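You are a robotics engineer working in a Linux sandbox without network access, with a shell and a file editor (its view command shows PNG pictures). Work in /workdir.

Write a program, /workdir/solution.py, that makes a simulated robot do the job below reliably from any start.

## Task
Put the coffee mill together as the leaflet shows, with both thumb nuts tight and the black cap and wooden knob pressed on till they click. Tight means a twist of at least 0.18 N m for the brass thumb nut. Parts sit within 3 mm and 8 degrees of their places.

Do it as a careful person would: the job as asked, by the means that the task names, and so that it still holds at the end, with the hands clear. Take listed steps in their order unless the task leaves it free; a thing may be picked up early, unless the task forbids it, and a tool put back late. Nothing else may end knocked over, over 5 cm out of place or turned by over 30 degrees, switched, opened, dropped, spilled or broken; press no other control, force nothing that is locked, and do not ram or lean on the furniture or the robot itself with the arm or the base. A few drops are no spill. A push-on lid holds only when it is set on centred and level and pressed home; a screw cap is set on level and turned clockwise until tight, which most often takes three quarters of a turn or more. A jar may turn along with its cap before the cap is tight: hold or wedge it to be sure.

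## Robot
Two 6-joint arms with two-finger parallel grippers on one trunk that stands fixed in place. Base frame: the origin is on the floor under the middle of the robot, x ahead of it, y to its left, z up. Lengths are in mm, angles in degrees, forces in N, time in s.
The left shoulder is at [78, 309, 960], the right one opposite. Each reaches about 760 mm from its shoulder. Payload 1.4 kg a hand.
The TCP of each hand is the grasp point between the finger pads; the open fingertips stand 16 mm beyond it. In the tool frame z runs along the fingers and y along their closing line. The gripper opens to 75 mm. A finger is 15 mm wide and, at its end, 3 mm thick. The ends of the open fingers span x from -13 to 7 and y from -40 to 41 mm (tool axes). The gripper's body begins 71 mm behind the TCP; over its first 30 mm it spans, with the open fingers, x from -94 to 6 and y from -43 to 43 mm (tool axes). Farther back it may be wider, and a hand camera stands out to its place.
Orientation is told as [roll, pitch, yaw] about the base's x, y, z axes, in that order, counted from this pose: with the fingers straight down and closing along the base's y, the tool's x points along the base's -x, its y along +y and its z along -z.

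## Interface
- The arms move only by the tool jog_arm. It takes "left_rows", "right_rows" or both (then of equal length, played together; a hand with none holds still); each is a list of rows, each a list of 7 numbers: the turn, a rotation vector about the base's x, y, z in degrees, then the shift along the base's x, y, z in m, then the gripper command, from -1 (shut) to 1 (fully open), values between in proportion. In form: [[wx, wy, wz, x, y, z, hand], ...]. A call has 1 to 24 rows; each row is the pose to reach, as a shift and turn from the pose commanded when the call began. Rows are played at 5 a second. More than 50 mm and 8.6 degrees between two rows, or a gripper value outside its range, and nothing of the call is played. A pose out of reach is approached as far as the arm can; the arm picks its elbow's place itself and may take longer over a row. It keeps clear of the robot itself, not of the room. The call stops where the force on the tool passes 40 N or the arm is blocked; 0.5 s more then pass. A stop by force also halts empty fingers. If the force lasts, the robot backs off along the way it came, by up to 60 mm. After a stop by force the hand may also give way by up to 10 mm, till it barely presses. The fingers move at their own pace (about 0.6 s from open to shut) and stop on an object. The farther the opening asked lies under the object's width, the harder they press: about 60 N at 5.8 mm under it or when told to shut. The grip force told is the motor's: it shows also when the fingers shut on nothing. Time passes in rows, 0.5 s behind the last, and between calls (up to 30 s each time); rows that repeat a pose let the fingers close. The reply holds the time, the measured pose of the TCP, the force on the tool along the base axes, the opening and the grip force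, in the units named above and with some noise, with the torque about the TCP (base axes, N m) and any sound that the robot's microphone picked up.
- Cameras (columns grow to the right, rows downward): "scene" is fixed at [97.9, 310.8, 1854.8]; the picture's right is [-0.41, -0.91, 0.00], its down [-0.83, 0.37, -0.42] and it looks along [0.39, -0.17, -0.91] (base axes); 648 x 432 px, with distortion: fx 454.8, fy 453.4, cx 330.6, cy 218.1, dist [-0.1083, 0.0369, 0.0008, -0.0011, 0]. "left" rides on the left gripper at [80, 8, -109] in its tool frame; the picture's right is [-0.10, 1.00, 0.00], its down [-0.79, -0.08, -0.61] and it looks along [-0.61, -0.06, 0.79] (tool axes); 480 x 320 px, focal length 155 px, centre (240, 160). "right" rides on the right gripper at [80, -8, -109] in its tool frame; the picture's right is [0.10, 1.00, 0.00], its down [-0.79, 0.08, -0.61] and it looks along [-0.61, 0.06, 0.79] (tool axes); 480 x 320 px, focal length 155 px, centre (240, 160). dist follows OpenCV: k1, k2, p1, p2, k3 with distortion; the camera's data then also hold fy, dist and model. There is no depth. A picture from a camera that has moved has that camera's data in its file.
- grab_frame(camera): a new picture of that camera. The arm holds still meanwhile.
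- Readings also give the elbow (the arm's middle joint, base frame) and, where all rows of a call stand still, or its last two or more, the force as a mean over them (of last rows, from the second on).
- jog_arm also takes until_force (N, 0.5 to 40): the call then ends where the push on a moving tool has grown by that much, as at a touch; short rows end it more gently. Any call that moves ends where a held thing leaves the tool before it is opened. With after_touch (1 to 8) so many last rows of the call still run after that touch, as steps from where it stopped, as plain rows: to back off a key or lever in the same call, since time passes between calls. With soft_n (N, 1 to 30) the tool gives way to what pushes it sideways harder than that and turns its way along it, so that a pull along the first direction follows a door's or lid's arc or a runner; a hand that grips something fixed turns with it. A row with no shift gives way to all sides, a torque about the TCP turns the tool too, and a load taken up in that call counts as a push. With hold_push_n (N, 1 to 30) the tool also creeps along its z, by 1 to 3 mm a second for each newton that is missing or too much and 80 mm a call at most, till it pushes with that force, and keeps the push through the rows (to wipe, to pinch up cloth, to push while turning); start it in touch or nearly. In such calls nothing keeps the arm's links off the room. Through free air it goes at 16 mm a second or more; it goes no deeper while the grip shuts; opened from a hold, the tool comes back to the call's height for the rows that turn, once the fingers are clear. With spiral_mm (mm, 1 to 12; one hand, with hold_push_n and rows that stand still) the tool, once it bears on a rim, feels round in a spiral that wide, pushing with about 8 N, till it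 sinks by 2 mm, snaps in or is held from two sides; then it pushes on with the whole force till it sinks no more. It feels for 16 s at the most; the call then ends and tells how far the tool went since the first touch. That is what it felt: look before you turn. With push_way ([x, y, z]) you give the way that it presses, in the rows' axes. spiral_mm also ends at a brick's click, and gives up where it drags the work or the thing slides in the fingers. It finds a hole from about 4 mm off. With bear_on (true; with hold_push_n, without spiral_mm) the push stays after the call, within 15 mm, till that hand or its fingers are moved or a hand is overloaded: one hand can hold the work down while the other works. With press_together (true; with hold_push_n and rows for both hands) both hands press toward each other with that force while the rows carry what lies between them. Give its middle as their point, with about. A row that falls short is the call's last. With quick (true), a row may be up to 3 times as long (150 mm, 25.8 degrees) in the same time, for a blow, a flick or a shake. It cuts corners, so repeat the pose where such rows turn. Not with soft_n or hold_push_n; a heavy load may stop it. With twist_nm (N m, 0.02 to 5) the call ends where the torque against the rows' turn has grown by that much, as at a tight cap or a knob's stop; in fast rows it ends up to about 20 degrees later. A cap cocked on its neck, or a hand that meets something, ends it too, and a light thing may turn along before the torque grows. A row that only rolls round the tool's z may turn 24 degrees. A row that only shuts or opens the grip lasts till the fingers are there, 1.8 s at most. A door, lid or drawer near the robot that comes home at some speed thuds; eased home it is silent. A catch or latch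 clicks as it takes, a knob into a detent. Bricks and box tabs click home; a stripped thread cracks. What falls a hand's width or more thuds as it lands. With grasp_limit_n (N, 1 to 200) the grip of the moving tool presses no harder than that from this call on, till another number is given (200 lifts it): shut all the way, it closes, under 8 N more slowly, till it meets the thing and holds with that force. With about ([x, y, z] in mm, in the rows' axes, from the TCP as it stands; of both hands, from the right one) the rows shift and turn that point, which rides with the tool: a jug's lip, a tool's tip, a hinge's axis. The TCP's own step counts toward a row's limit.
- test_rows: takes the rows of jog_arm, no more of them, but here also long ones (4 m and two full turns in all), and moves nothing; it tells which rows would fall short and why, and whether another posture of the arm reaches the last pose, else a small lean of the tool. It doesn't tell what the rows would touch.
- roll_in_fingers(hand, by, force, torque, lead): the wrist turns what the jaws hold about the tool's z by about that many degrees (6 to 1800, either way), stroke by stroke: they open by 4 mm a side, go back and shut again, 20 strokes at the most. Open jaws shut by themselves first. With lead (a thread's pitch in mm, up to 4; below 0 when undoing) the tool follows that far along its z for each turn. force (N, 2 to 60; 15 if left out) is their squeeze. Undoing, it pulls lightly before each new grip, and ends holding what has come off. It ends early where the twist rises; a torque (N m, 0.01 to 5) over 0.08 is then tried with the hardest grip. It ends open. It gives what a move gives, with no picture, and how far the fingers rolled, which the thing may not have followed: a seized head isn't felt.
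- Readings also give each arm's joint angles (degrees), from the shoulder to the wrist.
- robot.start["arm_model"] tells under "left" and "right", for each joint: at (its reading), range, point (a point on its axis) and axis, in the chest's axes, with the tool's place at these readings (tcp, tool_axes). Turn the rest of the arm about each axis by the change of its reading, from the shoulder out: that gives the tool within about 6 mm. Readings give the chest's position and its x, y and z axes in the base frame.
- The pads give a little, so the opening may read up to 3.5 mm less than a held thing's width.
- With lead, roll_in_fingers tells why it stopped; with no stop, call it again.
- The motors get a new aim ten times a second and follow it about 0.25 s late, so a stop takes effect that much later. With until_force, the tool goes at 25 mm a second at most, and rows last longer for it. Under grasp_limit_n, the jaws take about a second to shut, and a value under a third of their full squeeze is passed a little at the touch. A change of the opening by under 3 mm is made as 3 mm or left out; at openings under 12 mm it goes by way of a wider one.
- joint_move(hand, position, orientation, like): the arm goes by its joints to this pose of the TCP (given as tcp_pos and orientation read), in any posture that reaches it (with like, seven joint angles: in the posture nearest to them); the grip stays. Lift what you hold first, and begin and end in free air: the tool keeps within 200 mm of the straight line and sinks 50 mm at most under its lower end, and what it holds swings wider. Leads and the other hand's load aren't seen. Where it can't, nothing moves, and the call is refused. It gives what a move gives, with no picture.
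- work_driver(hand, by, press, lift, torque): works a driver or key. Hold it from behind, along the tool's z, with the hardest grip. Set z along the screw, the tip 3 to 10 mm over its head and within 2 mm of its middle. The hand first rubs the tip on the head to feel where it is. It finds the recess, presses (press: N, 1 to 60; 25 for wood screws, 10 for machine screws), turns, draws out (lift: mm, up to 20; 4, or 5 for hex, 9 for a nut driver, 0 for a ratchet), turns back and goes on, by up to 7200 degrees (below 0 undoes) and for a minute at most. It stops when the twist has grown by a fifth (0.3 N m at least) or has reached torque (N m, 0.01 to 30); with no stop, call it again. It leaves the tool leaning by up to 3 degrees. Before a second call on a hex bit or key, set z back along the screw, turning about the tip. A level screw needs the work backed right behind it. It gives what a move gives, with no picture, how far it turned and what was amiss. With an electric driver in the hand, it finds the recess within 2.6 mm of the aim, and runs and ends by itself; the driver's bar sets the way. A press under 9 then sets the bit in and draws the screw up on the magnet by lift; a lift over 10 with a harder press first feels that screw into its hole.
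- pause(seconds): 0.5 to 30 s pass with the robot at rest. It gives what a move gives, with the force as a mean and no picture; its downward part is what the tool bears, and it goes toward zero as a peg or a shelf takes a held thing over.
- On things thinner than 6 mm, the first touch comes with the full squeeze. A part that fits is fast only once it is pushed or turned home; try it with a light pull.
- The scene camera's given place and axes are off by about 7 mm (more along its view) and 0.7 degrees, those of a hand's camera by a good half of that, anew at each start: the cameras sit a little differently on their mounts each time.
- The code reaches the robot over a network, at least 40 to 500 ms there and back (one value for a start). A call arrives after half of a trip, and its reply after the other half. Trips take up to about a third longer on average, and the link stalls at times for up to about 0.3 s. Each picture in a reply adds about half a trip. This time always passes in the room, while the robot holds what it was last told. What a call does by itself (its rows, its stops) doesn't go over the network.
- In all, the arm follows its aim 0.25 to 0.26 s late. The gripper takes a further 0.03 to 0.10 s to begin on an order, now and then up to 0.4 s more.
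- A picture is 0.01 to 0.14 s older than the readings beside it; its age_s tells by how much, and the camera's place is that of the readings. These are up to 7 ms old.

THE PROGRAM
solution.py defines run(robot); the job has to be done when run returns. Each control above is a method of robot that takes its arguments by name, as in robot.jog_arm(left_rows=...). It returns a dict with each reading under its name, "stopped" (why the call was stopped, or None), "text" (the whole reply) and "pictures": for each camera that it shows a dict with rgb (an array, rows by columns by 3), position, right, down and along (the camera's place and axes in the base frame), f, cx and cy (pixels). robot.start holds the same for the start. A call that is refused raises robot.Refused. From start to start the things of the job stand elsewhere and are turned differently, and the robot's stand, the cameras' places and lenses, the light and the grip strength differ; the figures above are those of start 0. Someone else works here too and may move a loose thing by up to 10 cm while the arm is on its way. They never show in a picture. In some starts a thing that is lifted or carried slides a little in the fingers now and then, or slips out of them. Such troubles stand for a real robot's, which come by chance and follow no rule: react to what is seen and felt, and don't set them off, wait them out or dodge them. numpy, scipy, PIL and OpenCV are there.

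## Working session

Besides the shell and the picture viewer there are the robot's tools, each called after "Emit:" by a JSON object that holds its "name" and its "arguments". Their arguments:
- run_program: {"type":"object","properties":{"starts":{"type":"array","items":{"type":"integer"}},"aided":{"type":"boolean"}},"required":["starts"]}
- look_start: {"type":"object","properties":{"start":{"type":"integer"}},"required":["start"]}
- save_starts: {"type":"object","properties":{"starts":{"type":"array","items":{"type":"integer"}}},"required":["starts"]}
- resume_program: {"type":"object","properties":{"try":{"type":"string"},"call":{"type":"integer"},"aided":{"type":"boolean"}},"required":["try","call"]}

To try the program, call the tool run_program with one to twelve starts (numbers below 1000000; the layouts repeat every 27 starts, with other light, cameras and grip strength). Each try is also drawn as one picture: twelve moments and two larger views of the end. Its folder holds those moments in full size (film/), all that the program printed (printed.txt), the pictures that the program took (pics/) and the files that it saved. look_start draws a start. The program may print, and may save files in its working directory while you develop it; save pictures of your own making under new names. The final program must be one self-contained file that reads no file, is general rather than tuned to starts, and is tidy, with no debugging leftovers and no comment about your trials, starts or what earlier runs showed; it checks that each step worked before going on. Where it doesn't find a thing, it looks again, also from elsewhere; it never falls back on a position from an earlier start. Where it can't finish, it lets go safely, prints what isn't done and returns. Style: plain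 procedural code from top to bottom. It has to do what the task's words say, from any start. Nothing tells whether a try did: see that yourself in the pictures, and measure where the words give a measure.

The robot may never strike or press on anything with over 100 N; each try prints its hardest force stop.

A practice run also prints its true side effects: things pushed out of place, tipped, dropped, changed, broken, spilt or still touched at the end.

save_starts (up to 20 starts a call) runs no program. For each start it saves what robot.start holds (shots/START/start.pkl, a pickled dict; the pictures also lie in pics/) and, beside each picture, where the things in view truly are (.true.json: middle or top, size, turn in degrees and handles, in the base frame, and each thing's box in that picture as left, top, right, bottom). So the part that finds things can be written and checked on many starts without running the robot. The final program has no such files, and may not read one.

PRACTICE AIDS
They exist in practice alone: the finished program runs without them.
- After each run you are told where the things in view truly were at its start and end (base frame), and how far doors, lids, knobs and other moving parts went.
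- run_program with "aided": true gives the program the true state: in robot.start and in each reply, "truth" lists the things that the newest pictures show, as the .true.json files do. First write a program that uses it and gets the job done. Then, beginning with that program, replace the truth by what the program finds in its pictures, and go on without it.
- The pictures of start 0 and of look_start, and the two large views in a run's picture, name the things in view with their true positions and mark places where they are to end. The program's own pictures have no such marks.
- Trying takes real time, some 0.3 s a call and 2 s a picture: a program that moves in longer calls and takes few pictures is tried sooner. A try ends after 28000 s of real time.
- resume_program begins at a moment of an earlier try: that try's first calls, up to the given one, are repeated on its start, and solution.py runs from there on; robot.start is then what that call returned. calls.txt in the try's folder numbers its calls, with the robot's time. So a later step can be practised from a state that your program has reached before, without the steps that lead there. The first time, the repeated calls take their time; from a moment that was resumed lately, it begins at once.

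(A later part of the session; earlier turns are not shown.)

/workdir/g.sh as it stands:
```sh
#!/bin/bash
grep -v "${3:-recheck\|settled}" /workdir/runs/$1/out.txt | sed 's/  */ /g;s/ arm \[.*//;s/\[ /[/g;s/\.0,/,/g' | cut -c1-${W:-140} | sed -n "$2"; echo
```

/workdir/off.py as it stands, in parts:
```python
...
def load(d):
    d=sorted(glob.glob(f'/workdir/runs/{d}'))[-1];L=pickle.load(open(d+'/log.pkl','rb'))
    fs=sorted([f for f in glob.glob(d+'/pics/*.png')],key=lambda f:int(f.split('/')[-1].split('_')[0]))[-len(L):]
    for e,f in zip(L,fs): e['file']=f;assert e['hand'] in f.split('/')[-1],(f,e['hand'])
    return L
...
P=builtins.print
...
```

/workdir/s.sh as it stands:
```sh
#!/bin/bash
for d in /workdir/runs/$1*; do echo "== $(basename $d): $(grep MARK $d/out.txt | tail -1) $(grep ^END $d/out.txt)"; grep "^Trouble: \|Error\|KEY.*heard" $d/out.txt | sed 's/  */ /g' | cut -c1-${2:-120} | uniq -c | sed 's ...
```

Emit:
{"name": "run_program", "arguments": {"starts": [30,35,37,42,44,52,29,40,31,33], "aided": true}}

```text
start 30: the program ran to its end; ended at 2857 s after 1725 calls; force stops 0; side effects: none; picture: runs/044_start30/film.png
truly, at the start (base frame, mm): grounds drawer middle [519.0, 76.0, 761.0], turned -167.0 degrees; ring burr middle [273.0, 335.0, 749.0], turned 158.0 degrees; burr spindle middle [325.0, 457.0, 806.0], turned 97.0 degrees; bean hopper middle [451.0, -137.0, 763.0], turned 176.0 degrees; brass bush middle [222.0, 467.0, 749.0], turned -66.0 degrees; hopper lid middle [282.0, 58.0, 752.0], turned 137.0 degrees; grind dial middle [325.0, 558.0, 749.0], turned -1.0 degrees; mill crank middle [297.0, 201.0, 755.0], turned 62.0 degrees; brass thumb nut middle [379.0, -249.0, 749.0], turned -6.0 degrees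; brass thumb nut middle [300.0, -297.0, 749.0], turned -156.0 degrees; black spindle cap middle [362.0, 337.0, 750.0], turned -158.0 degrees; wooden crank knob middle [442.0, -222.0, 754.0], turned -9.0 degrees; leaflet middle [479.0, 509.0, 888.0], turned -90.0 degrees
truly, at the end (base frame, mm): grounds drawer middle [408.0, 148.0, 771.0], turned -90.0 degrees; bean hopper middle [425.0, 148.0, 841.0], turned -89.0 degrees; hopper lid middle [425.0, 148.0, 870.0], turned 171.0 degrees; grind dial middle [424.0, 148.0, 891.0], turned -79.0 degrees; mill crank middle [432.0, 101.0, 914.0], turned -80.0 degrees; brass thumb nut middle [425.0, 75.0, 832.0], turned 55.0 degrees; brass thumb nut middle [424.0, 223.0, 832.0], turned -116.0 degrees; black spindle cap middle [424.0, 147.0, 931.0], turned 179.0 degrees; wooden crank knob middle [441.0, 52.0, 924.0], turned 0.0 degrees; leaflet middle [479.0, 509.0, 888.0], turned -90.0 degrees

start 35: the program ran to its end; ended at 869 s after 568 calls; force stops 0; side effects: none; picture: runs/044_start35/film.png
truly, at the start (base frame, mm): grounds drawer middle [618.0, -213.0, 761.0], turned 97.0 degrees; ring burr middle [527.0, 169.0, 749.0], turned -17.0 degrees; burr spindle middle [543.0, 248.0, 806.0], turned 87.0 degrees; bean hopper middle [486.0, -338.0, 763.0], turned -178.0 degrees; brass bush middle [500.0, 469.0, 749.0], turned 60.0 degrees; hopper lid middle [420.0, 219.0, 752.0], turned 44.0 degrees; grind dial middle [452.0, 392.0, 749.0], turned -1.0 degrees; mill crank middle [560.0, -465.0, 755.0], turned -3.0 degrees; brass thumb nut middle [493.0, -141.0, 749.0], turned -137.0 degrees; brass thumb nut middle [475.0, -197.0, 749.0], turned -128.0 degrees; black spindle cap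 middle [527.0, 390.0, 750.0], turned -180.0 degrees; wooden crank knob middle [430.0, -96.0, 754.0], turned -35.0 degrees; leaflet middle [694.0, 367.0, 888.0], turned -97.0 degrees
truly, at the end (base frame, mm): grounds drawer middle [588.0, 18.0, 771.0], turned -94.0 degrees; ring burr middle [604.0, 16.0, 809.0], turned -27.0 degrees; burr spindle middle [605.0, 17.0, 866.0], turned 68.0 degrees; bean hopper middle [605.0, 18.0, 841.0], turned -96.0 degrees; brass bush middle [500.0, 469.0, 749.0], turned 60.0 degrees; hopper lid middle [420.0, 219.0, 752.0], turned 44.0 degrees; grind dial middle [452.0, 392.0, 749.0], turned -1.0 degrees; mill crank middle [560.0, -465.0, 755.0], turned -3.0 degrees; brass thumb nut middle [493.0, -141.0, 749.0], turned -137.0 degrees; brass thumb nut middle [723.0, 43.0, 749.0], turned -82.0 degrees; black spindle cap middle [527.0, 390.0, 750.0], turned -180.0 degrees; wooden crank knob middle [430.0, -96.0, 754.0], turned -35.0 degrees; leaflet middle [694.0, 367.0, 888.0], turned -97.0 degrees

start 37: the program ran to its end; ended at 3206 s after 2185 calls; force stops 0; side effects: none; picture: runs/044_start37/film.png
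truly, at the start (base frame, mm): grounds drawer middle [547.0, -147.0, 761.0], turned 68.0 degrees; ring burr middle [469.0, 206.0, 749.0], turned -77.0 degrees; burr spindle middle [314.0, 370.0, 806.0], turned 140.0 degrees; bean hopper middle [343.0, 97.0, 763.0], turned -93.0 degrees; brass bush middle [474.0, 288.0, 749.0], turned -104.0 degrees; hopper lid middle [397.0, 466.0, 752.0], turned -177.0 degrees; grind dial middle [331.0, 275.0, 749.0], turned -169.0 degrees; mill crank middle [388.0, -277.0, 755.0], turned 0.0 degrees; brass thumb nut middle [367.0, -68.0, 749.0], turned -93.0 degrees; brass thumb nut middle [594.0, -411.0, 749.0], turned 31.0 degrees; black spindle cap middle [414.0, 313.0, 750.0], turned -134.0 degrees; wooden crank knob middle [363.0, -410.0, 754.0], turned -60.0 degrees
truly, at the end (base frame, mm): grounds drawer middle [487.0, 25.0, 771.0], turned -90.0 degrees; bean hopper middle [502.0, 25.0, 841.0], turned -90.0 degrees; hopper lid middle [502.0, 25.0, 870.0], turned 133.0 degrees; grind dial middle [503.0, 24.0, 891.0], turned 149.0 degrees; mill crank middle [504.0, -23.0, 913.0], turned -88.0 degrees; brass thumb nut middle [503.0, 100.0, 832.0], turned -100.0 degrees; brass thumb nut middle [503.0, -48.0, 832.0], turned 70.0 degrees; black spindle cap middle [503.0, 23.0, 931.0], turned -169.0 degrees; wooden crank knob middle [506.0, -73.0, 923.0], turned 145.0 degrees; leaflet middle [575.0, 385.0, 888.0], turned -89.0 degrees

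start 42: the program ran to its end; ended at 2426 s after 1618 calls; force stops 0; side effects: none; picture: runs/044_start42/film.png
truly, at the start (base frame, mm): grounds drawer middle [518.0, -258.0, 761.0], turned 76.0 degrees; ring burr middle [359.0, 257.0, 749.0], turned 153.0 degrees; burr spindle middle [442.0, 412.0, 806.0], turned 140.0 degrees; bean hopper middle [565.0, -69.0, 763.0], turned -16.0 degrees; brass bush middle [365.0, 588.0, 749.0], turned -126.0 degrees; hopper lid middle [334.0, 487.0, 752.0], turned -151.0 degrees; grind dial middle [434.0, 615.0, 749.0], turned 95.0 degrees; mill crank middle [363.0, 100.0, 755.0], turned 104.0 degrees; brass thumb nut middle [448.0, 40.0, 749.0], turned -91.0 degrees; brass thumb nut middle [375.0, -200.0, 749.0], turned -126.0 degrees; black spindle cap middle [356.0, 387.0, 750.0], turned -179.0 degrees; wooden crank knob middle [395.0, -110.0, 754.0], turned 152.0 degrees
truly, at the end (base frame, mm): grounds drawer middle [486.0, 208.0, 771.0], turned -83.0 degrees; bean hopper middle [501.0, 211.0, 841.0], turned -84.0 degrees; hopper lid middle [501.0, 210.0, 870.0], turned 155.0 degrees; grind dial middle [502.0, 210.0, 891.0], turned 89.0 degrees; mill crank middle [507.0, 163.0, 913.0], turned -84.0 degrees; brass thumb nut middle [495.0, 284.0, 832.0], turned -125.0 degrees; brass thumb nut middle [509.0, 136.0, 832.0], turned -136.0 degrees; black spindle cap middle [502.0, 210.0, 930.0], turned 151.0 degrees; wooden crank knob middle [512.0, 114.0, 923.0], turned -136.0 degrees; leaflet middle [559.0, 562.0, 888.0], turned -84.0 degrees

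start 44: the program ran to its end; ended at 2537 s after 1749 calls; force stops 0; side effects: none; picture: runs/044_start44/film.png
truly, at the start (base frame, mm): grounds drawer middle [599.0, -108.0, 761.0], turned -3.0 degrees; ring burr middle [345.0, 161.0, 749.0], turned -171.0 degrees; burr spindle middle [489.0, 572.0, 806.0], turned -66.0 degrees; bean hopper middle [498.0, -88.0, 763.0], turned -85.0 degrees; brass bush middle [494.0, 332.0, 749.0], turned 154.0 degrees; hopper lid middle [370.0, 324.0, 752.0], turned 43.0 degrees; grind dial middle [445.0, 68.0, 749.0], turned 83.0 degrees; mill crank middle [368.0, -229.0, 755.0], turned -95.0 degrees; brass thumb nut middle [381.0, 21.0, 749.0], turned -2.0 degrees; brass thumb nut middle [421.0, -260.0, 749.0], turned -39.0 degrees; black spindle cap middle [409.0, 540.0, 750.0], turned 149.0 degrees; wooden crank knob middle [551.0, -256.0, 754.0], turned -137.0 degrees
truly, at the end (base frame, mm): grounds drawer middle [513.0, 145.0, 771.0], turned -91.0 degrees; bean hopper middle [529.0, 145.0, 841.0], turned -91.0 degrees; hopper lid middle [529.0, 146.0, 870.0], turned 12.0 degrees; grind dial middle [529.0, 145.0, 891.0], turned 86.0 degrees; mill crank middle [528.0, 98.0, 914.0], turned -92.0 degrees; brass thumb nut middle [532.0, 219.0, 832.0], turned -19.0 degrees; brass thumb nut middle [527.0, 71.0, 832.0], turned -12.0 degrees; black spindle cap middle [529.0, 145.0, 930.0], turned 92.0 degrees; wooden crank knob middle [526.0, 48.0, 924.0], turned -151.0 degrees; leaflet middle [607.0, 491.0, 888.0], turned -89.0 degrees

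start 52: the program ran to its end; ended at 2376 s after 1596 calls; force stops 0; side effects: none; picture: runs/044_start52/film.png
truly, at the start (base frame, mm): grounds drawer middle [592.0, -240.0, 761.0], turned -175.0 degrees; ring burr middle [297.0, 332.0, 749.0], turned 78.0 degrees; burr spindle middle [406.0, 490.0, 806.0], turned 71.0 degrees; bean hopper middle [531.0, -77.0, 763.0], turned 106.0 degrees; brass bush middle [382.0, 306.0, 749.0], turned 101.0 degrees; hopper lid middle [340.0, 175.0, 752.0], turned 97.0 degrees; grind dial middle [248.0, 533.0, 749.0], turned 15.0 degrees; mill crank middle [349.0, -35.0, 755.0], turned -129.0 degrees; brass thumb nut middle [344.0, -153.0, 749.0], turned -77.0 degrees; brass thumb nut middle [449.0, -285.0, 749.0], turned 143.0 degrees; black spindle cap middle [381.0, 397.0, 750.0], turned 43.0 degrees; wooden crank knob middle [403.0, -117.0, 754.0], turned 174.0 degrees
truly, at the end (base frame, mm): grounds drawer middle [483.0, 168.0, 771.0], turned -85.0 degrees; bean hopper middle [499.0, 170.0, 841.0], turned 94.0 degrees; hopper lid middle [499.0, 170.0, 870.0], turned 112.0 degrees; grind dial middle [499.0, 170.0, 891.0], turned -19.0 degrees; mill crank middle [505.0, 123.0, 914.0], turned -84.0 degrees; brass thumb nut middle [494.0, 244.0, 832.0], turned -82.0 degrees; brass thumb nut middle [505.0, 96.0, 832.0], turned 174.0 degrees; black spindle cap middle [499.0, 170.0, 930.0], turned 10.0 degrees; wooden crank knob middle [510.0, 74.0, 924.0], turned -144.0 degrees; leaflet middle [536.0, 536.0, 888.0], turned -86.0 degrees

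start 29: the program ran to its end; ended at 284 s after 121 calls; force stops 0; side effects: none; picture: runs/044_start29/film.png
truly, at the start (base frame, mm): grounds drawer middle [501.0, -382.0, 761.0], turned -102.0 degrees; ring burr middle [586.0, 5.0, 749.0], turned 74.0 degrees; burr spindle middle [351.0, 116.0, 806.0], turned 74.0 degrees; bean hopper middle [460.0, -222.0, 763.0], turned 48.0 degrees; brass bush middle [479.0, 320.0, 749.0], turned -90.0 degrees; hopper lid middle [355.0, 246.0, 752.0], turned -95.0 degrees; grind dial middle [338.0, 384.0, 749.0], turned -24.0 degrees; mill crank middle [304.0, -148.0, 755.0], turned -104.0 degrees; brass thumb nut middle [584.0, -240.0, 749.0], turned -168.0 degrees; brass thumb nut middle [340.0, -430.0, 749.0], turned -22.0 degrees; black spindle cap middle [427.0, 456.0, 750.0], turned 25.0 degrees; wooden crank knob middle [607.0, -101.0, 754.0], turned -84.0 degrees; leaflet middle [591.0, 380.0, 888.0], turned -92.0 degrees
truly, at the end (base frame, mm): grounds drawer middle [501.0, -382.0, 761.0], turned -102.0 degrees; ring burr middle [410.0, 180.0, 749.0], turned 68.0 degrees; burr spindle middle [351.0, 116.0, 806.0], turned 74.0 degrees; bean hopper middle [460.0, -222.0, 763.0], turned 48.0 degrees; brass bush middle [479.0, 320.0, 749.0], turned -90.0 degrees; hopper lid middle [355.0, 246.0, 752.0], turned -95.0 degrees; grind dial middle [338.0, 384.0, 749.0], turned -24.0 degrees; mill crank middle [304.0, -148.0, 755.0], turned -104.0 degrees; brass thumb nut middle [584.0, -240.0, 749.0], turned -168.0 degrees; brass thumb nut middle [340.0, -430.0, 749.0], turned -22.0 degrees; black spindle cap middle [427.0, 456.0, 750.0], turned 25.0 degrees; wooden crank knob middle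 [607.0, -101.0, 754.0], turned -84.0 degrees; leaflet middle [591.0, 380.0, 888.0], turned -92.0 degrees

start 40: the program ran to its end; ended at 1073 s after 479 calls; force stops 2, the hardest at 46 N; side effects: none; picture: runs/044_start40/film.png
truly, at the start (base frame, mm): grounds drawer middle [474.0, -340.0, 761.0], turned 93.0 degrees; ring burr middle [617.0, 51.0, 749.0], turned -39.0 degrees; burr spindle middle [456.0, 306.0, 806.0], turned -135.0 degrees; bean hopper middle [493.0, -132.0, 763.0], turned -18.0 degrees; brass bush middle [610.0, 141.0, 749.0], turned 177.0 degrees; hopper lid middle [392.0, 486.0, 752.0], turned 104.0 degrees; grind dial middle [302.0, 400.0, 749.0], turned 64.0 degrees; mill crank middle [340.0, 89.0, 755.0], turned -71.0 degrees; brass thumb nut middle [582.0, -306.0, 749.0], turned -102.0 degrees; brass thumb nut middle [563.0, -249.0, 749.0], turned 83.0 degrees; black spindle cap middle [305.0, 496.0, 750.0], turned 63.0 degrees; wooden crank knob middle [320.0, -72.0, 754.0], turned 168.0 degrees; leaflet middle [554.0, 464.0, 888.0], turned -84.0 degrees
truly, at the end (base frame, mm): grounds drawer middle [474.0, -340.0, 761.0], turned 93.0 degrees; ring burr middle [406.0, -233.0, 749.0], turned 177.0 degrees; burr spindle middle [456.0, 306.0, 806.0], turned -135.0 degrees; bean hopper middle [493.0, -132.0, 763.0], turned -18.0 degrees; brass bush middle [610.0, 141.0, 749.0], turned 177.0 degrees; hopper lid middle [392.0, 486.0, 752.0], turned 104.0 degrees; grind dial middle [302.0, 400.0, 749.0], turned 64.0 degrees; mill crank middle [340.0, 89.0, 755.0], turned -71.0 degrees; brass thumb nut middle [582.0, -306.0, 749.0], turned -102.0 degrees; brass thumb nut middle [563.0, -249.0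, 749.0], turned 83.0 degrees; black spindle cap middle [305.0, 496.0, 750.0], turned 63.0 degrees; wooden crank knob middle [313.0, -66.0, 754.0], turned -102.0 degrees; leaflet middle [557.0, 464.0, 888.0], turned -83.0 degrees

start 31: the program ran to its end; ended at 2431 s after 1509 calls; force stops 0; side effects: none; picture: runs/044_start31/film.png
truly, at the start (base frame, mm): grounds drawer middle [564.0, -211.0, 761.0], turned 31.0 degrees; ring burr middle [333.0, 119.0, 749.0], turned -169.0 degrees; burr spindle middle [408.0, 637.0, 806.0], turned 98.0 degrees; bean hopper middle [424.0, 153.0, 763.0], turned 91.0 degrees; brass bush middle [535.0, 439.0, 749.0], turned -170.0 degrees; hopper lid middle [450.0, 339.0, 752.0], turned 96.0 degrees; grind dial middle [461.0, 434.0, 749.0], turned 108.0 degrees; mill crank middle [564.0, -60.0, 755.0], turned 23.0 degrees; brass thumb nut middle [409.0, -26.0, 749.0], turned 147.0 degrees; brass thumb nut middle [357.0, -300.0, 749.0], turned -70.0 degrees; black spindle cap middle [390.0, 480.0, 750.0], turned 150.0 degrees; wooden crank knob middle [399.0, -202.0, 754.0], turned -75.0 degrees
truly, at the end (base frame, mm): grounds drawer middle [521.0, 129.0, 771.0], turned -92.0 degrees; bean hopper middle [537.0, 130.0, 841.0], turned 88.0 degrees; hopper lid middle [537.0, 130.0, 870.0], turned 64.0 degrees; grind dial middle [537.0, 130.0, 891.0], turned 80.0 degrees; mill crank middle [536.0, 83.0, 913.0], turned -92.0 degrees; brass thumb nut middle [539.0, 203.0, 832.0], turned 124.0 degrees; brass thumb nut middle [535.0, 55.0, 832.0], turned -43.0 degrees; black spindle cap middle [537.0, 130.0, 930.0], turned 96.0 degrees; wooden crank knob middle [534.0, 33.0, 923.0], turned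 -139.0 degrees; leaflet middle [629.0, 470.0, 888.0], turned -90.0 degrees

start 33: the program ran to its end; ended at 2575 s after 1774 calls; force stops 1, the hardest at 40 N; side effects: none; picture: runs/044_start33/film.png
truly, at the start (base frame, mm): grounds drawer middle [620.0, -215.0, 761.0], turned 9.0 degrees; ring burr middle [434.0, -50.0, 749.0], turned 147.0 degrees; burr spindle middle [652.0, 47.0, 806.0], turned 87.0 degrees; bean hopper middle [556.0, -430.0, 763.0], turned -86.0 degrees; brass bush middle [525.0, 296.0, 749.0], turned 21.0 degrees; hopper lid middle [406.0, 384.0, 752.0], turned -116.0 degrees; grind dial middle [515.0, 468.0, 749.0], turned 172.0 degrees; mill crank middle [493.0, -218.0, 755.0], turned 135.0 degrees; brass thumb nut middle [376.0, -194.0, 749.0], turned -29.0 degrees; brass thumb nut middle [462.0, -438.0, 749.0], turned -151.0 degrees; black spindle cap middle [466.0, 169.0, 750.0], turned 163.0 degrees; wooden crank knob middle [366.0, -337.0, 754.0], turned -110.0 degrees; leaflet middle [631.0, 383.0, 888.0], turned -91.0 degrees
truly, at the end (base frame, mm): grounds drawer middle [525.0, 27.0, 771.0], turned -94.0 degrees; ring burr middle [542.0, 26.0, 809.0], turned 151.0 degrees; burr spindle middle [541.0, 26.0, 866.0], turned 65.0 degrees; bean hopper middle [541.0, 26.0, 841.0], turned -93.0 degrees; brass bush middle [541.0, 26.0, 853.0], turned -13.0 degrees; hopper lid middle [406.0, 384.0, 752.0], turned -116.0 degrees; grind dial middle [515.0, 468.0, 749.0], turned 172.0 degrees; mill crank middle [493.0, -218.0, 755.0], turned 135.0 degrees; brass thumb nut middle [546.0, 100.0, 832.0], turned -61.0 degrees; brass thumb nut middle [537.0, -47.0, 832.0], turned -91.0 degrees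; black spindle cap middle [466.0, 169.0, 750.0], turned 163.0 degrees; wooden crank knob middle [366.0, -337.0, 754.0], turned -110.0 degrees; leaflet middle [631.0, 383.0, 888.0], turned -91.0 degrees
```

```bash
cd /workdir; cp -r src src_044; ./s.sh 044
```

```text
== 044_start29: MARK survey 59 END 284 65
 1 Trouble: the right arm was stopped: stopped in row 8 (right hand): the arm was blocked (forearm on something outside); t
 8 Trouble: the knob or its place cannot be reached
== 044_start30: MARK knob 1723 END 2571 101
 1 Trouble: the left arm has no clear way
 1 Trouble: the bush is not home yet
 1 Trouble: the crank sticks
 1 Trouble: the cap is no longer where it was
 1  KEY 1496 heard snap
 1 Trouble: the knob sticks
 1  KEY 1594 heard thud, thud
 1 Trouble: the knob is not seen at its place
 1 Trouble: the knob does not go down
 1  KEY 1708 heard snap
== 044_start31: MARK knob 1507 END 2262 77
 1  KEY 1432 heard snap
 1  KEY 1501 heard snap
== 044_start33: MARK right 1423 END 2363 85
 1 Trouble: the right arm was stopped: stopped in row 6 (right hand): the held thing left the tool; the commanded pose is n
 1 Trouble: the right arm was stopped: stopped in row 7 (right hand): the held thing left the tool; the commanded pose is n
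 3 Trouble: the left nut sticks
 8 Trouble: the bush is not home yet
== 044_start35: MARK hopper 397 END 682 57
 1 Trouble: the left arm was stopped: stopped in row 5 (left hand): the held thing left the tool; the commanded pose is now
 1 Trouble: the left nut sticks
 1  KEY 512 heard thud
 1 Trouble: the left nut is not seen at its place
 5 Trouble: the left nut or its place cannot be reached
== 044_start37: MARK knob 2183 END 2881 129
 1  KEY 322 heard thud
 1 Trouble: the left arm was stopped: stopped in row 7 (left hand): the held thing left the tool; the commanded pose is now
 5 Trouble: the hopper is no longer where it was
 1 Trouble: the right nut does not go on
 1 Trouble: the right nut does not get down to the table
 1 Trouble: the right arm was stopped: out of reach
 1 Trouble: the right arm was stopped: stopped in row 5 (right hand): the held thing left the tool; the commanded pose is n
 1 Trouble: the bush is not home yet
 1  KEY 2075 heard snap
 1  KEY 2177 heard snap
== 044_start40: MARK survey 61 END 723 99
 1 Trouble: the right arm was stopped: stopped in row 16 (right hand): the force on the tool passed its limit at 46 N (the 
 3 Trouble: the fingers missed the bush
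 1 Trouble: the left arm was stopped: stopped in row 9 (left hand): the force on the tool passed its limit at 40 N (the rea
 1 Trouble: the fingers missed the bush
 1 Trouble: the right arm was stopped: out of reach
 2 Trouble: the fingers missed the bush
== 044_start42: MARK knob 1616 END 2306 80
 1  KEY 1521 heard snap
 1  KEY 1607 heard snap
== 044_start44: MARK knob 1747 END 2305 85
 1 Trouble: the drawer is not home
 2 Trouble: the bush is not home yet
 1  KEY 1619 heard snap
 1  KEY 1732 heard snap
== 044_start52: MARK knob 1594 END 2136 78
 1 Trouble: the drawer is no longer where it was
 1  KEY 1512 heard snap
 1  KEY 1579 heard snap
```

View /workdir/runs/044_start52/film.png

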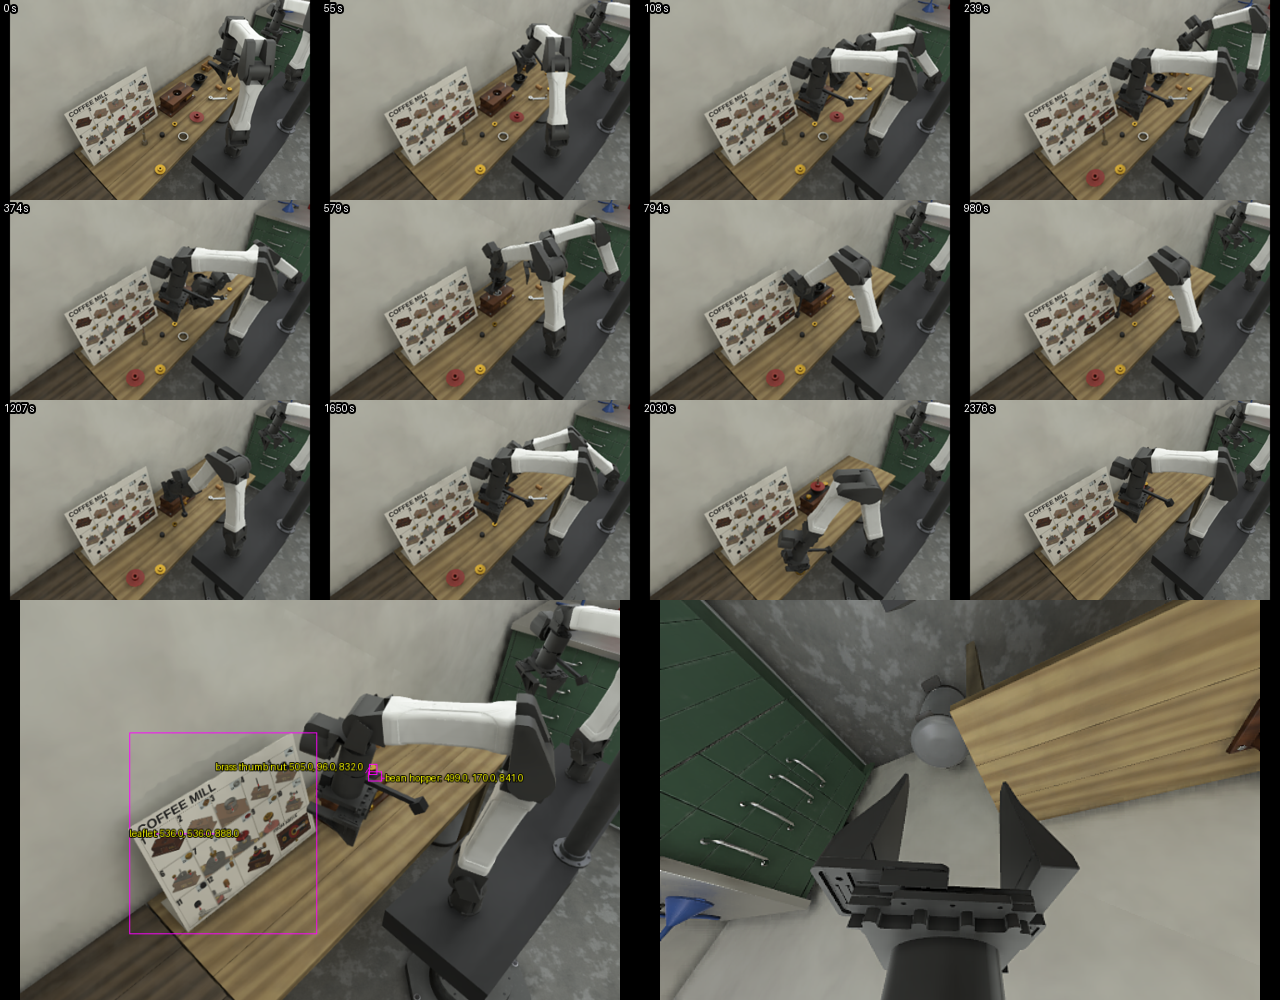

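```bash
cd /workdir && W=190 ./g.sh 044_start35 '/MARK hopper/,$p' | head -90
```

```text
MARK hopper 397
 plan left nut left True 0.86 0.98 0.86 w 29 [-51. 73. 46. 19. -3. -3.]
 width 28.2 54.1
 in hand 0.69 0.69 37 [-0.03 -0.71 0.03 -1.48 -0.3 -0.95]
 KEY 413 stopped in row 5 (left hand) the held thing left the tool; the commanded pose is now the measured one
Trouble: the left arm was stopped: stopped in row 5 (left hand): the held thing left the tool; the commanded pose is now the measured one
 TROUBLE at 414 ['install', 'set_on', 'travel', 'follow', 'play', 'play'] [[([493, -141, 749.0], -137, 0, 0.0), ([476, -198, 792.0], -128, 0, 43.0)]]
 FOUND left nut [455.26 -247.16 739.88] [438.85 -180.41 861.6 ]
 plan left nut left True 0.82 0.98 0.86 w 29 [-54. 78. 40. 14. 0. 0.]
 width 28.8 54.1
 in hand 0.37 0.37 39 [0.2 -2.34 -0.17 1.08 0.11 -0.07]
 watch [17.27 -50.79 29.09 237.66 -18.72 17.34]
 in hand 0.35 0.47 50 [-0.24 -4.57 0.23 -4.22 -0.13 6.26]
 lower 460 [-2.96 -3.13 0. 6.09 -2.82 10.66] 0.74
 in hand 0.43 0.43 52 [-0.17 0.05 0.12 -0.01 -0.2 0.18]
 lower 463 [0.08 -0.18 -0. -0.84 -2.85 4.79] 0.55
 aim 463 [-0.28 -0.45 -0. 1.94 2.5 -6.29] 8.6
 in hand 0.47 0.47 53 [0.13 -0.16 -0.09 -0.25 0.09 0.12]
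 aim 466 [0.33 -0.38 0. 2.92 3.08 0.2 ] 8.8
 in hand 0.49 0.49 51 [-0.15 0.5 0.14 0.13 -0. 0.13]
 aim 473 [-2.2 1.49 -0.01 -0.58 -1. 0.6 ] 2.7
 in hand 0.50 0.50 54 [-0.12 0.41 0.15 0.11 -0.07 0.07]
 aim 476 [-1.93 0.9 -0.01 0.58 0.76 0.51] 2.3
 in hand 0.46 0.46 55 [-0.15 0.87 0.16 0.2 -0.1 -0.12]
 aim 479 [-3.13 0.73 -0.02 0.23 -0.39 0.75] 1.0
 in hand 0.51 0.51 53 [0.06 -1.09 -0.03 -0.29 -0.03 0. ]
 aim 491 [-2.1 1.26 -0.01 0.04 -0.02 0.58] 0.7
 sink 493 0 [0.61 1.32 0.05] [0.07 -0.15 -0.35]
 in hand 0.48 0.48 49 [0. -0.51 0.04 0.09 0.14 -0.01]
 enter 495 [-0.46 -0.59 -0. 1.02 -1.56 -3.81] [([493, -141, 749.0], -137, 0, 0.0), ([613, 88, 853.0], 158, 174, 101.0)]
 lower 495 [-0.46 -0.59 -0. 1.02 -1.56 9.19] 0.59
 in hand 0.48 0.48 47 [0.05 0.01 -0.01 0. 0.14 0. ]
 lower 498 [-0.64 -0.94 -0. 2.51 -1.85 9.16] 0.59
 in hand 0.49 0.49 49 [-0.01 -0.13 0.05 -0.05 0.1 -0.02]
 lower 501 [-0.64 -0.88 -0. 2.67 -1.78 9.16] 0.59
 in hand 0.51 0.51 49 [-0.07 0.18 0.09 0.05 0.02 -0.02]
 lower 504 [-0.28 -0.65 0. 2.69 -1.55 9.12] 0.52
 in hand 0.48 0.48 49 [-0.07 0.21 0.08 0.07 -0.05 0.07]
 lower 507 [-0.05 -0.64 -0. 2.69 -1.65 9.02] 0.52
 in hand 0.48 0.48 47 [-0.04 -0.35 0.07 -0.16 0.1 0.07]
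Trouble: the left nut sticks
 TROUBLE at 510 ['install', 'set_on', 'lower'] [[([493, -141, 749.0], -137, 0, 0.0), ([615, 88, 853.0], 157, 174, 102.0)]]
 KEY 512 heard thud
Trouble: the left nut is not seen at its place
 TROUBLE at 515 ['install', 'inspect'] [[([493, -141, 749.0], -137, 0, 0.0), ([723, 43, 749.0], -82, 0, 0.0)]]
 FOUND left nut [713.49 32.85 740.09] [603.61 79.74 823.66]
Trouble: the left nut or its place cannot be reached
 TROUBLE at 568 ['install', 'set_on', 'fetch', 'plan'] [[([493, -141, 749.0], -137, 0, 0.0), ([723, 43, 749.0], -82, 0, 0.0)]]
Trouble: the left nut or its place cannot be reached
 TROUBLE at 568 ['install', 'set_on', 'fetch', 'plan'] [[([493, -141, 749.0], -137, 0, 0.0), ([723, 43, 749.0], -82, 0, 0.0)]]
Trouble: the left nut or its place cannot be reached
 TROUBLE at 568 ['install', 'set_on', 'fetch', 'plan'] [[([493, -141, 749.0], -137, 0, 0.0), ([723, 43, 749.0], -82, 0, 0.0)]]
Trouble: the left nut or its place cannot be reached
 TROUBLE at 568 ['install', 'set_on', 'fetch', 'plan'] [[([493, -141, 749.0], -137, 0, 0.0), ([723, 43, 749.0], -82, 0, 0.0)]]
Trouble: the left nut or its place cannot be reached
 TROUBLE at 568 ['install', 'set_on', 'fetch', 'plan'] [[([493, -141, 749.0], -137, 0, 0.0), ([723, 43, 749.0], -82, 0, 0.0)]]
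 assemble()
 ~~~~~~~~^^
 File "solution.py", line 2087, in assemble
 persist(install, name)
 ~~~~~~~^^^^^^^^^^^^^^^
 File "solution.py", line 2072, in persist
 return action(*arguments)
 File "solution.py", line 2045, in install
 (start_drawer if name == "drawer" else set_on)(part)
 ~~~~~~~~~~~~~~~~~~~~~~~~~~~~~~~~~~~~~~~~~~~~~~^^^^^^
 File "solution.py", line 1875, in set_on
 hand, goal = fetch(part)
 ~~~~~^^^^^^
 File "solution.py", line 1565, in fetch
 move = plan(part)
 File "solution.py", line 1410, in plan
 raise Trouble(f"the {part.name} or its place cannot be reached")
<run_path>.Trouble: the left nut or its place cannot be reached

END 682 57
```

```bash
cd /workdir && W=170 ./g.sh 044_start33 '/MARK hopper/,/MARK right/p' 'recheck\|settled\|in hand\|aim\|stroke\|lower\|watch\|sink' | head -50; W=170 ./g.sh 044_start33 '/MARK right/,$p' 'recheck\|settled\|in hand\|aim' | head -75
```

```text
MARK hopper 499
 plan left nut left True 0.89 0.99 0.88 w 29 [-57. 69. 48. 35. 2. 4.]
 width 28.3 57.1
Trouble: the left nut sticks
 down [-0.59 -1.36 -2.01 7.97 0.87 1.53]
 plan left nut left True 0.89 0.97 0.88 w 29 [-48. 65. 57. 31. -2. -4.]
 width 28.5 57.0
Trouble: the left nut sticks
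 down [-0.94 -1.55 -1.98 8.98 -0.66 3.03]
 plan left nut left True 0.88 0.98 0.88 w 29 [-59. 65. 60. 21. -2. -3.]
 width 28.3 56.3
Trouble: the left nut sticks
 down [-0.39 -1.68 -1.71 9.52 0.23 1.94]
 plan left nut left True 0.89 0.91 0.88 w 29 [-44. 51. 83. 18. 5. 9.]
 width 28.3 56.9
 enter 726 [-1.59 -1. -0. 11.2 -1.02 -3.24] [([557, 99, 849.0], -38, 2, 99.0), ([462, -438, 749.0], -151, 0, 0.0)]
 enter 754 [-1.91 -0.86 -0. 11.57 0.08 -2.5 ] [([558, 101, 850.0], -51, 1, 100.0), ([462, -438, 749.0], -151, 0, 0.0)]
 KEY 764 left hand out of reach, approached as far as the arm can row 1 (row 1: joint 4 at its end (1 is at the shoulder); short by 5.0 mm and 1.0 degrees)
 enter 790 [-0.93 0.13 -0. -0.42 0.11 -8.41] [([546, 101, 844.0], -53, 1, 95.0), ([462, -438, 749.0], -151, 0, 0.0)]
 seated 795 [-1.19 0.21 -0. 0.05 0.01 5.69] [([546, 100, 838.0], -53, 0, 89.0), ([462, -438, 749.0], -151, 0, 0.0)]
 INSPECT left nut 0.73 102 1.6 [0.23 -0.3 5.81] [([546, 100, 838.0], -53, 0, 89.0), ([462, -438, 749.0], -151, 0, 0.0)]
 tight 36 1093 -0.23550298286140028 [0.07 0.07 0.06 0.18 0.25 0.41] 0.07500000000000001
MARK leftn 1096
 plan right nut right True 0.89 0.98 0.89 w 29 [-19. 36. 112. 4. 2. 4.]
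 width 28.3 56.9
 enter 1144 [0.04 0.49 0. 0.19 -0.63 -4.34] [([546, 100, 832.0], -61, 0, 83.0), ([537, -48, 847.0], -80, 1, 98.0)]
 seated 1150 [0.16 0.21 0. 0.27 -0.12 6.14] [([546, 100, 832.0], -61, 0, 83.0), ([537, -47, 838.0], -80, 0, 89.0)]
 INSPECT right nut 0.65 100 0.2 [0.5 -0.3 5.99] [([546, 100, 832.0], -61, 0, 83.0), ([537, -47, 838.0], -81, 0, 89.0)]
 tight 27 1420 -0.49805586677501246 [0.24 0.26 0.12 0.29 0.34 0.45] 0.08
MARK right 1423

MARK right 1423
 plan bush left True 0.20 0.92 0.32 w 26 [0. 37. 125. -30. -1. -1.]
 width 25.6 57.4
 watch [43.42 -33.75 14.74 227.72 -38.39 34.34]
 lower 1443 [0.31 0.38 -0. -0.32 -3.5 14.87] 0.25
 lower 1446 [0.45 0.95 -0. -1.38 -0.78 5.07] 0.28
 lower 1449 [0.37 0.4 0. -0.83 -1.41 -3.21] 0.15
 sink 1454 0 [-0.23 0.4 -4.81] [0.38 0.49 -0.12]
 enter 1456 [0.7 0.58 -0. -2.18 0.14 -10.79] [([539, 27, 930.0], -9, 1, 181.0)]
 lower 1456 [0.7 0.58 -0. -2.18 0.14 -4.79] 0.15
 sink 1463 0 [-1.87 1.79 -3.42] [0.41 0.51 0.05]
 enter 1465 [0.89 0.93 -0. -0.44 -1.97 -9.08] [([539, 25, 918.0], -10, 1, 169.0)]
 lower 1465 [0.89 0.93 -0. -0.44 -1.97 20.92] 0.15
 lower 1468 [-0.18 -0.78 0. -1.51 -0.45 3.17] 0.25
 sink 1483 0 [-0.29 1.02 2.27] [0.6 -0.21 -0.07]
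 sink 1484 1 [-3.13 -1.09 -2.83] [0.32 0.66 -0.04]
 enter 1486 [0.18 0.53 -0. -2.38 0.33 -7.68] [([539, 27, 881.0], -11, 1, 132.0)]
 lower 1486 [0.18 0.53 -0. -2.38 0.33 9.32] 0.25
 lower 1489 [-0. 0.41 0. -0.2 -1.09 0.34] 0.34
 sink 1508 0 [0.6 0.34 4.98] [-0.4 -0.18 0.01]
 sink 1509 1 [0.11 -0.1 3.23] [-0.32 0.03 0.01]
 sink 1510 0 [0.29 0.37 3.48] [-0.37 -0.05 0.01]
 sink 1511 1 [0.36 -0. 3.09] [-0.31 -0.02 0.04]
 sink 1512 2 [0.17 0.15 2.69] [-0.19 -0.04 0.07]
 sink 1513 3 [0.16 -0.21 2.51] [-0.19 -0. 0.11]
 sink 1514 4 [0.02 0.2 1.71] [-0.25 0.03 -0.06]
 sink 1515 5 [0.27 -0.86 1.13] [0.1 0.02 0.25]
 enter 1517 [0.27 0.26 -0. 0.33 -0.88 -2.22] [([542, 26, 862.0], -12, 1, 113.0)]
 lower 1517 [0.27 0.26 -0. 0.33 -0.88 -1.22] 0.34
 seated 1519 [0.44 0.66 -0. -0.21 -0.39 9.87] [([542, 26, 862.0], -12, 1, 113.0)]
 INSPECT bush 0.50 76 1.3 [0.42 -0.81 9.38] [([542, 26, 862.0], -12, 1, 113.0)]
 path left 0.9932209704968229 [-28.86 46.7 62.15 41.16 -0.57 -0.99]
 bear 5 [0.05 0.09 -0.03 -0.4 0.06 -0.28] [-3.8, 2.6, 1.2]
 bear 8 [0.24 0.46 -0.07 -1.87 0.81 -1.79] [-4.2, 1.5, 4.5]
 bear 11 [0.34 0.57 -0.09 -2.15 1.01 -2.91] [-0.9, 0.3, 8.0]
 bear 14 [0.49 0.85 -0.17 -3.25 1.6 -4.12] [-1.2, 0, 12.2]
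 bear 17 [0.6 1.06 -0.17 -3.87 1.95 -5.44] [-0.1, -0.2, 14.7]
 bear 20 [0.79 1.36 -0.19 -5.15 2.23 -8.18] [0.6, -0.2, 17.4]
 bear 23 [0.99 1.81 -0.26 -7.03 2.9 -11.3 ] [-1.6, 0.1, 21.3]
 bear 26 [1.14 2.04 -0.31 -7.64 2.74 -14.04] [0.2, -0.2, 25.3]
 bear 29 [1.21 2.2 -0.36 -8.74 3.49 -18.16] [-0.5, -0.6, 27.2]
 KEY 1540 stopped in row 4 (left hand) the force on the tool passed its limit at 40 N (the readings are from after the stop); the commanded pose is now the measured one
 borne 32 
 INSPECT bush 0.42 39 2.1 [0.17 -0.57 2.85] [([541, 26, 854.0], -13, 3, 104.0)]
Trouble: the bush is not home yet
 TROUBLE at 1549 ['install'] [[([541, 26, 854.0], -13, 3, 104.0)]]
 INSPECT bush 0.44 39 2.0 [0.1 -0.57 2.95] [([541, 26, 854.0], -13, 3, 104.0)]
 path left 0.9956866930063004 [-28.86 46.89 63.29 39.83 -0.57 -0.99]
 bear 5 [0.05 0.09 -0.03 -0.56 0.09 -0.28] [3.6, -1.5, 5.1]
 bear 8 [0.13 0.18 -0.1 -0.87 0.18 -1.19] [0.7, -0.3, 6.1]
 bear 11 [0.19 0.29 -0.13 -1.27 0.3 -2.11] [3.4, -1.6, 10.6]
 bear 14 [0.34 0.6 -0.17 -2.6 0.8 -3.48] [2.4, -1.2, 13.0]
 bear 17 [0.47 0.75 -0.14 -3.13 1.13 -4.57] [0.4, -1, 15.9]
 bear 20 [0.64 1.04 -0.27 -4.66 1.68 -6.4 ] [1.7, 0, 17.5]
 bear 23 [0.82 1.37 -0.26 -5.37 2.16 -8.41] [-0.3, 0, 21.5]
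 bear 26 [1.04 1.72 -0.28 -6.24 2.69 -12. ] [-0.8, 0.6, 22.9]
 bear 29 [1.2 1.95 -0.33 -6.78 3.16 -15.23] [1.7, -1.2, 28.8]
 bear 32 [1.18 2.03 -0.35 -7.55 3.28 -16.53] [0.1, -0.6, 31.7]
 borne 32 
 INSPECT bush 0.41 38 1.6 [0.05 -0.72 2.78] [([541, 26, 854.0], -13, 3, 104.0)]
Trouble: the bush is not home yet
 TROUBLE at 1584 ['install'] [[([541, 26, 854.0], -13, 3, 104.0)]]
 INSPECT bush 0.41 41 4.7 [-0.99 -0.14 2.87] [([541, 26, 854.0], -13, 3, 104.0)]
 path left 0.9956468073497572 [-28.86 46.89 63.3 39.81 -0.57 -0.99]
 bear 5 [0.06 0.07 -0.07 -0.49 0.08 -0.45] [3.2, -2.8, 5.5]
 bear 8 [0.1 0.2 -0.12 -0.85 0.27 -1.09] [2.2, -1.6, 7.4]
 bear 11 [0.17 0.26 -0.14 -1.22 0.36 -2.11] [3.3, -2, 11.9]
 bear 14 [0.38 0.55 -0.19 -2.45 0.83 -3.48] [1.6, -1.3, 13.3]
 bear 17 [0.4 0.64 -0.21 -3.32 1.42 -4.88] [2.8, -1.8, 16.0]
 bear 20 [0.51 0.9 -0.24 -4.31 2.02 -6.87] [1.3, -0.5, 19.2]
 bear 23 [0.63 1.02 -0.31 -5.41 2.65 -8.88] [-0.4, -1, 21.7]
 bear 26 [0.8 1.33 -0.3 -6.1 2.99 -11.86] [-0.1, -0.8, 23.2]
 bear 29 [0.95 1.63 -0.33 -6.86 3.32 -15.19] [1.1, -0.9, 27.9]
 bear 32 [1.06 1.71 -0.4 -7.17 3.5 -15.9 ] [0.4, 0.3, 29.3]
 borne 32 
```

```bash
cd /workdir && for s in 30 31 33 37 42 44 52; do echo == $s; W=150 ./g.sh 044_start$s '/plan bush/,/MARK bush/p' 'recheck\|settled\|in hand\|aim\|lower\|watch\|sink\|bear\|enter\|width\|TROUBLE\|Trouble\|borne\|seated' | head -12; done
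```

```text
== 30
 plan bush left True 0.17 0.98 0.28 w 26 [46. 15. 143. 13. 5. 32.]
 INSPECT bush 0.48 71 2.5 [0.85 -0.05 8.65] [([425, 148, 861.0], -169, 3, 111.0)]
 path right 0.987664586376063 [50.22 51.32 54.05 44.64 -0.11 -0.19]
 INSPECT bush 0.46 71 1.2 [0.06 -0.84 2.3 ] [([424, 148, 854.0], -167, 4, 104.0)]
 INSPECT bush 0.47 71 1.5 [0.08 -0.87 2.2 ] [([424, 148, 854.0], -167, 4, 104.0)]
 path right 0.991151964234077 [50.22 51.4 55.35 43.24 -0.11 -0.19]
 INSPECT bush 0.51 71 5.7 [0.76 -0.08 0.36] [([424, 148, 854.0], -167, 4, 104.0)]
MARK bush 1194

== 31
 plan bush left True 0.21 0.88 0.32 w 26 [18. 41. 116. -25. -4. -4.]
 INSPECT bush 0.65 80 2.5 [0.18 1.81 8.11] [([537, 131, 861.0], 160, 2, 111.0)]
 path left 0.9885761209738366 [-18.68 40.3 71.9 42.81 -0.56 -1.2 ]
 INSPECT bush 0.66 40 3.9 [0.32 0.93 1.19] [([537, 130, 854.0], 160, 4, 104.0)]
MARK bush 1169

== 33
 plan bush left True 0.20 0.92 0.32 w 26 [0. 37. 125. -30. -1. -1.]
 INSPECT bush 0.50 76 1.3 [0.42 -0.81 9.38] [([542, 26, 862.0], -12, 1, 113.0)]
 path left 0.9932209704968229 [-28.86 46.7 62.15 41.16 -0.57 -0.99]
 KEY 1540 stopped in row 4 (left hand) the force on the tool passed its limit at 40 N (the readings are from after the stop); the commanded pose is no
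 INSPECT bush 0.42 39 2.1 [0.17 -0.57 2.85] [([541, 26, 854.0], -13, 3, 104.0)]
 INSPECT bush 0.44 39 2.0 [0.1 -0.57 2.95] [([541, 26, 854.0], -13, 3, 104.0)]
 path left 0.9956866930063004 [-28.86 46.89 63.29 39.83 -0.57 -0.99]
 INSPECT bush 0.41 38 1.6 [0.05 -0.72 2.78] [([541, 26, 854.0], -13, 3, 104.0)]
 INSPECT bush 0.41 41 4.7 [-0.99 -0.14 2.87] [([541, 26, 854.0], -13, 3, 104.0)]
 path left 0.9956468073497572 [-28.86 46.89 63.3 39.81 -0.57 -0.99]
 INSPECT bush 0.42 39 1.6 [0.07 -0.7 2.89] [([541, 26, 854.0], -13, 2, 104.0)]
 INSPECT bush 0.42 39 1.7 [0.21 -0.62 2.82] [([541, 26, 854.0], -13, 2, 104.0)]
== 37
 plan bush left True 0.17 0.89 0.27 w 26 [2. 33. 144. -52. -7. -5.]
 INSPECT bush 0.55 37 0.5 [0.16 -1.11 8.92] [([502, 24, 861.0], -97, 0, 112.0)]
 path left 0.9834885271526164 [-31.16 43.23 66.72 45.06 0.49 1.06]
 INSPECT bush 0.57 40 1.1 [-0.43 0.05 5.66] [([503, 25, 857.0], -97, 3, 107.0)]
 INSPECT bush 0.60 40 1.2 [-0.35 -0. 5.72] [([503, 25, 857.0], -97, 3, 107.0)]
 path left 0.9851358942218299 [-31.16 43.33 67.28 44.4 0.49 1.06]
 INSPECT bush 0.57 40 2.0 [-0.53 -0.13 2.09] [([503, 25, 853.0], -97, 1, 104.0)]
MARK bush 1782

== 42
 plan bush left True 0.20 0.98 0.33 w 26 [42. 32. 136. -36. 1. 1.]
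 INSPECT bush 0.49 66 3.6 [-0.18 1.01 8.19] [([502, 211, 861.0], 178, 0, 112.0)]
 path left 0.9839546509117446 [-11.92 32.28 83.78 43.96 0.66 1.8 ]
 INSPECT bush 0.53 38 4.6 [-0.4 0.43 1.29] [([501, 211, 854.0], 179, 5, 104.0)]
MARK bush 1236

== 44
 plan bush left True 0.15 0.95 0.27 w 26 [6. 36. 127. -30. -9. -8.]
 INSPECT bush 0.43 75 4.4 [0.43 0.72 9.11] [([530, 145, 861.0], 137, 1, 112.0)]
 path left 0.9848340577036784 [-18. 40.82 70.77 43.41 -0.84 -1.81]
 INSPECT bush 0.50 42 4.5 [-0.89 0.98 2.41] [([529, 145, 853.0], 137, 2, 104.0)]
 INSPECT bush 0.42 42 3.9 [-0.75 0.95 2.37] [([529, 145, 853.0], 137, 2, 104.0)]
 path left 0.9882582723598918 [-18. 41.08 71.89 42.04 -0.84 -1.81]
 INSPECT bush 0.49 42 4.3 [-0.83 1.14 2.32] [([529, 145, 853.0], 137, 2, 104.0)]
 INSPECT bush 0.52 42 4.3 [-0.87 1.19 2.25] [([529, 145, 853.0], 137, 2, 104.0)]
 path left 0.9883190626880552 [-18. 41.09 71.91 42.02 -0.84 -1.81]
 INSPECT bush 0.57 43 3.7 [-0.92 1.11 2.01] [([529, 145, 853.0], 137, 1, 104.0)]
MARK bush 1328

== 52
 plan bush left True 0.21 0.94 0.33 w 26 [-11. 23. 151. -32. 32. 34.]
 INSPECT bush 0.62 36 1.1 [0.66 0.84 8.74] [([499, 170, 861.0], 51, 1, 112.0)]
 path left 0.9761015885783575 [-15.31 29.92 88.49 36.67 -1.98 -4.25]
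 INSPECT bush 0.58 38 1.7 [-0.61 0.8 1.24] [([499, 170, 854.0], 52, 4, 104.0)]
MARK bush 1255
```

```bash
cd /workdir && W=150 ./g.sh 044_start33 '/MARK hopper/,/Trouble: the left nut/p' 'recheck\|settled\|in hand' | head -16; cat > /tmp/a.py <<'EOF'
exec(open('/workdir/off.py').read())
F=pickle.load(open('runs/044_start33/forces.pkl','rb'))
for f in F:
    if 515<f[1]<545: P(f[0],f[1],f[3].round(1),(f[2]-f[3]).round(1),f[4])
EOF
python /tmp/a.py
```

```text
MARK hopper 499
 plan left nut left True 0.89 0.99 0.88 w 29 [-57. 69. 48. 35. 2. 4.]
 width 28.3 57.1
 watch [9.21 -74.64 24.37 248.78 -41.25 33.96]
 lower 526 [-0.64 -1.59 -0. 8.09 7.59 18.87] 0.71
 lower 529 [-0.11 -0.76 -0. 11. 3.42 14.9 ] 0.83
 lower 532 [-0.66 -0.77 -0. 8.95 2. 8.52] 0.88
 lower 535 [-1.01 -1.57 -0. 12.04 0.71 11.57] 0.88
 lower 538 [-1.2 -2.14 -0. 13.07 0.04 15.98] 0.88
Trouble: the left nut sticks

left 516 [-56.8  67.   51.5  30.4  -1.9  -5.9] [-0.5 -0.4 -0.2  0.5  0.7  1.5] [-0.8, -0.5, -0.3]
left 517 [-57.1  66.9  51.6  30.5  -2.3  -6.9] [-0.4 -0.3 -0.2  0.3  0.3  1.5] [1.3, -3.1, 0.2]
left 518 [-56.5  66.9  51.6  30.2  -3.   -8.8] [-0.6 -0.4 -0.2  0.4  0.7  1.9] [1.0, -2.4, 1.0]
left 519 [-55.6  63.8  48.6  35.7  -3.9 -11. ] [-0.8 -2.3 -1.2  1.4  0.8  2.1] [-0.4, 0.7, -2.8]
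left 521 [-18.7  48.9  56.7  52.6 -20.9 -44.8] [-1.3 -0.9  2.5 -1.   0.9  2.5] [-7.5, 2.6, -2.5]
right 522 [-24.2  -4.4 106.   70.5  -1.4  -0. ] [-0.2 -0.3 -0.1 -0.1 -0.   0.1] [-0.9, -0.1, -0.8]
right 524 [ 44.2  42.2  65.4  65.3 -33.7 -81.3] [-0.1  0.9 -0.4  0.1 -0.8 -0.5] [-4.7, -5.0, -1.0]
left 527 [-19.1  51.5  52.6  55.  -21.  -45.4] [-1.3 -1.   2.5 -0.7  1.   2.3] [-6.1, 3.3, -1.9]
left 530 [-19.   51.3  54.1  54.  -21.8 -46.5] [-1.1 -4.1  3.8 -2.3  0.9  2.4] [7.6, -0.9, 0.2]
left 533 [-19.   51.4  53.5  53.9 -22.1 -47.5] [-1.1 -3.5  4.1 -2.1  1.2  2.1] [5.5, -2.4, 0.8]
left 536 [-19.   51.4  52.7  54.7 -22.4 -48.6] [-1.  -3.3  4.1 -1.   1.3  2.2] [3.2, -1.2, -0.5]
left 539 [-19.   51.4  51.1  57.6 -22.6 -49.8] [-1.  -2.8  3.8 -1.2  1.2  2.2] [0.9, -0.4, -0.8]
left 542 [-18.3  54.3  41.9  63.7 -23.6 -51.6] [-0.6 -1.8  4.2 -1.9  0.6  1.8] [-8.5, 1.5, -2.2]
right 543 [-24.7  -4.4 105.7  70.7  -0.8  -0.1] [-0.3 -0.8  0.7  0.7  0.7  0.6] [2.8, 0.1, 1.0]
left 544 [-50.7  60.4  59.1  29.1   2.3   2.4] [-0.8  1.4 -2.1  0.3  1.2  3. ] [-4.6, 5.1, 0.4]
```

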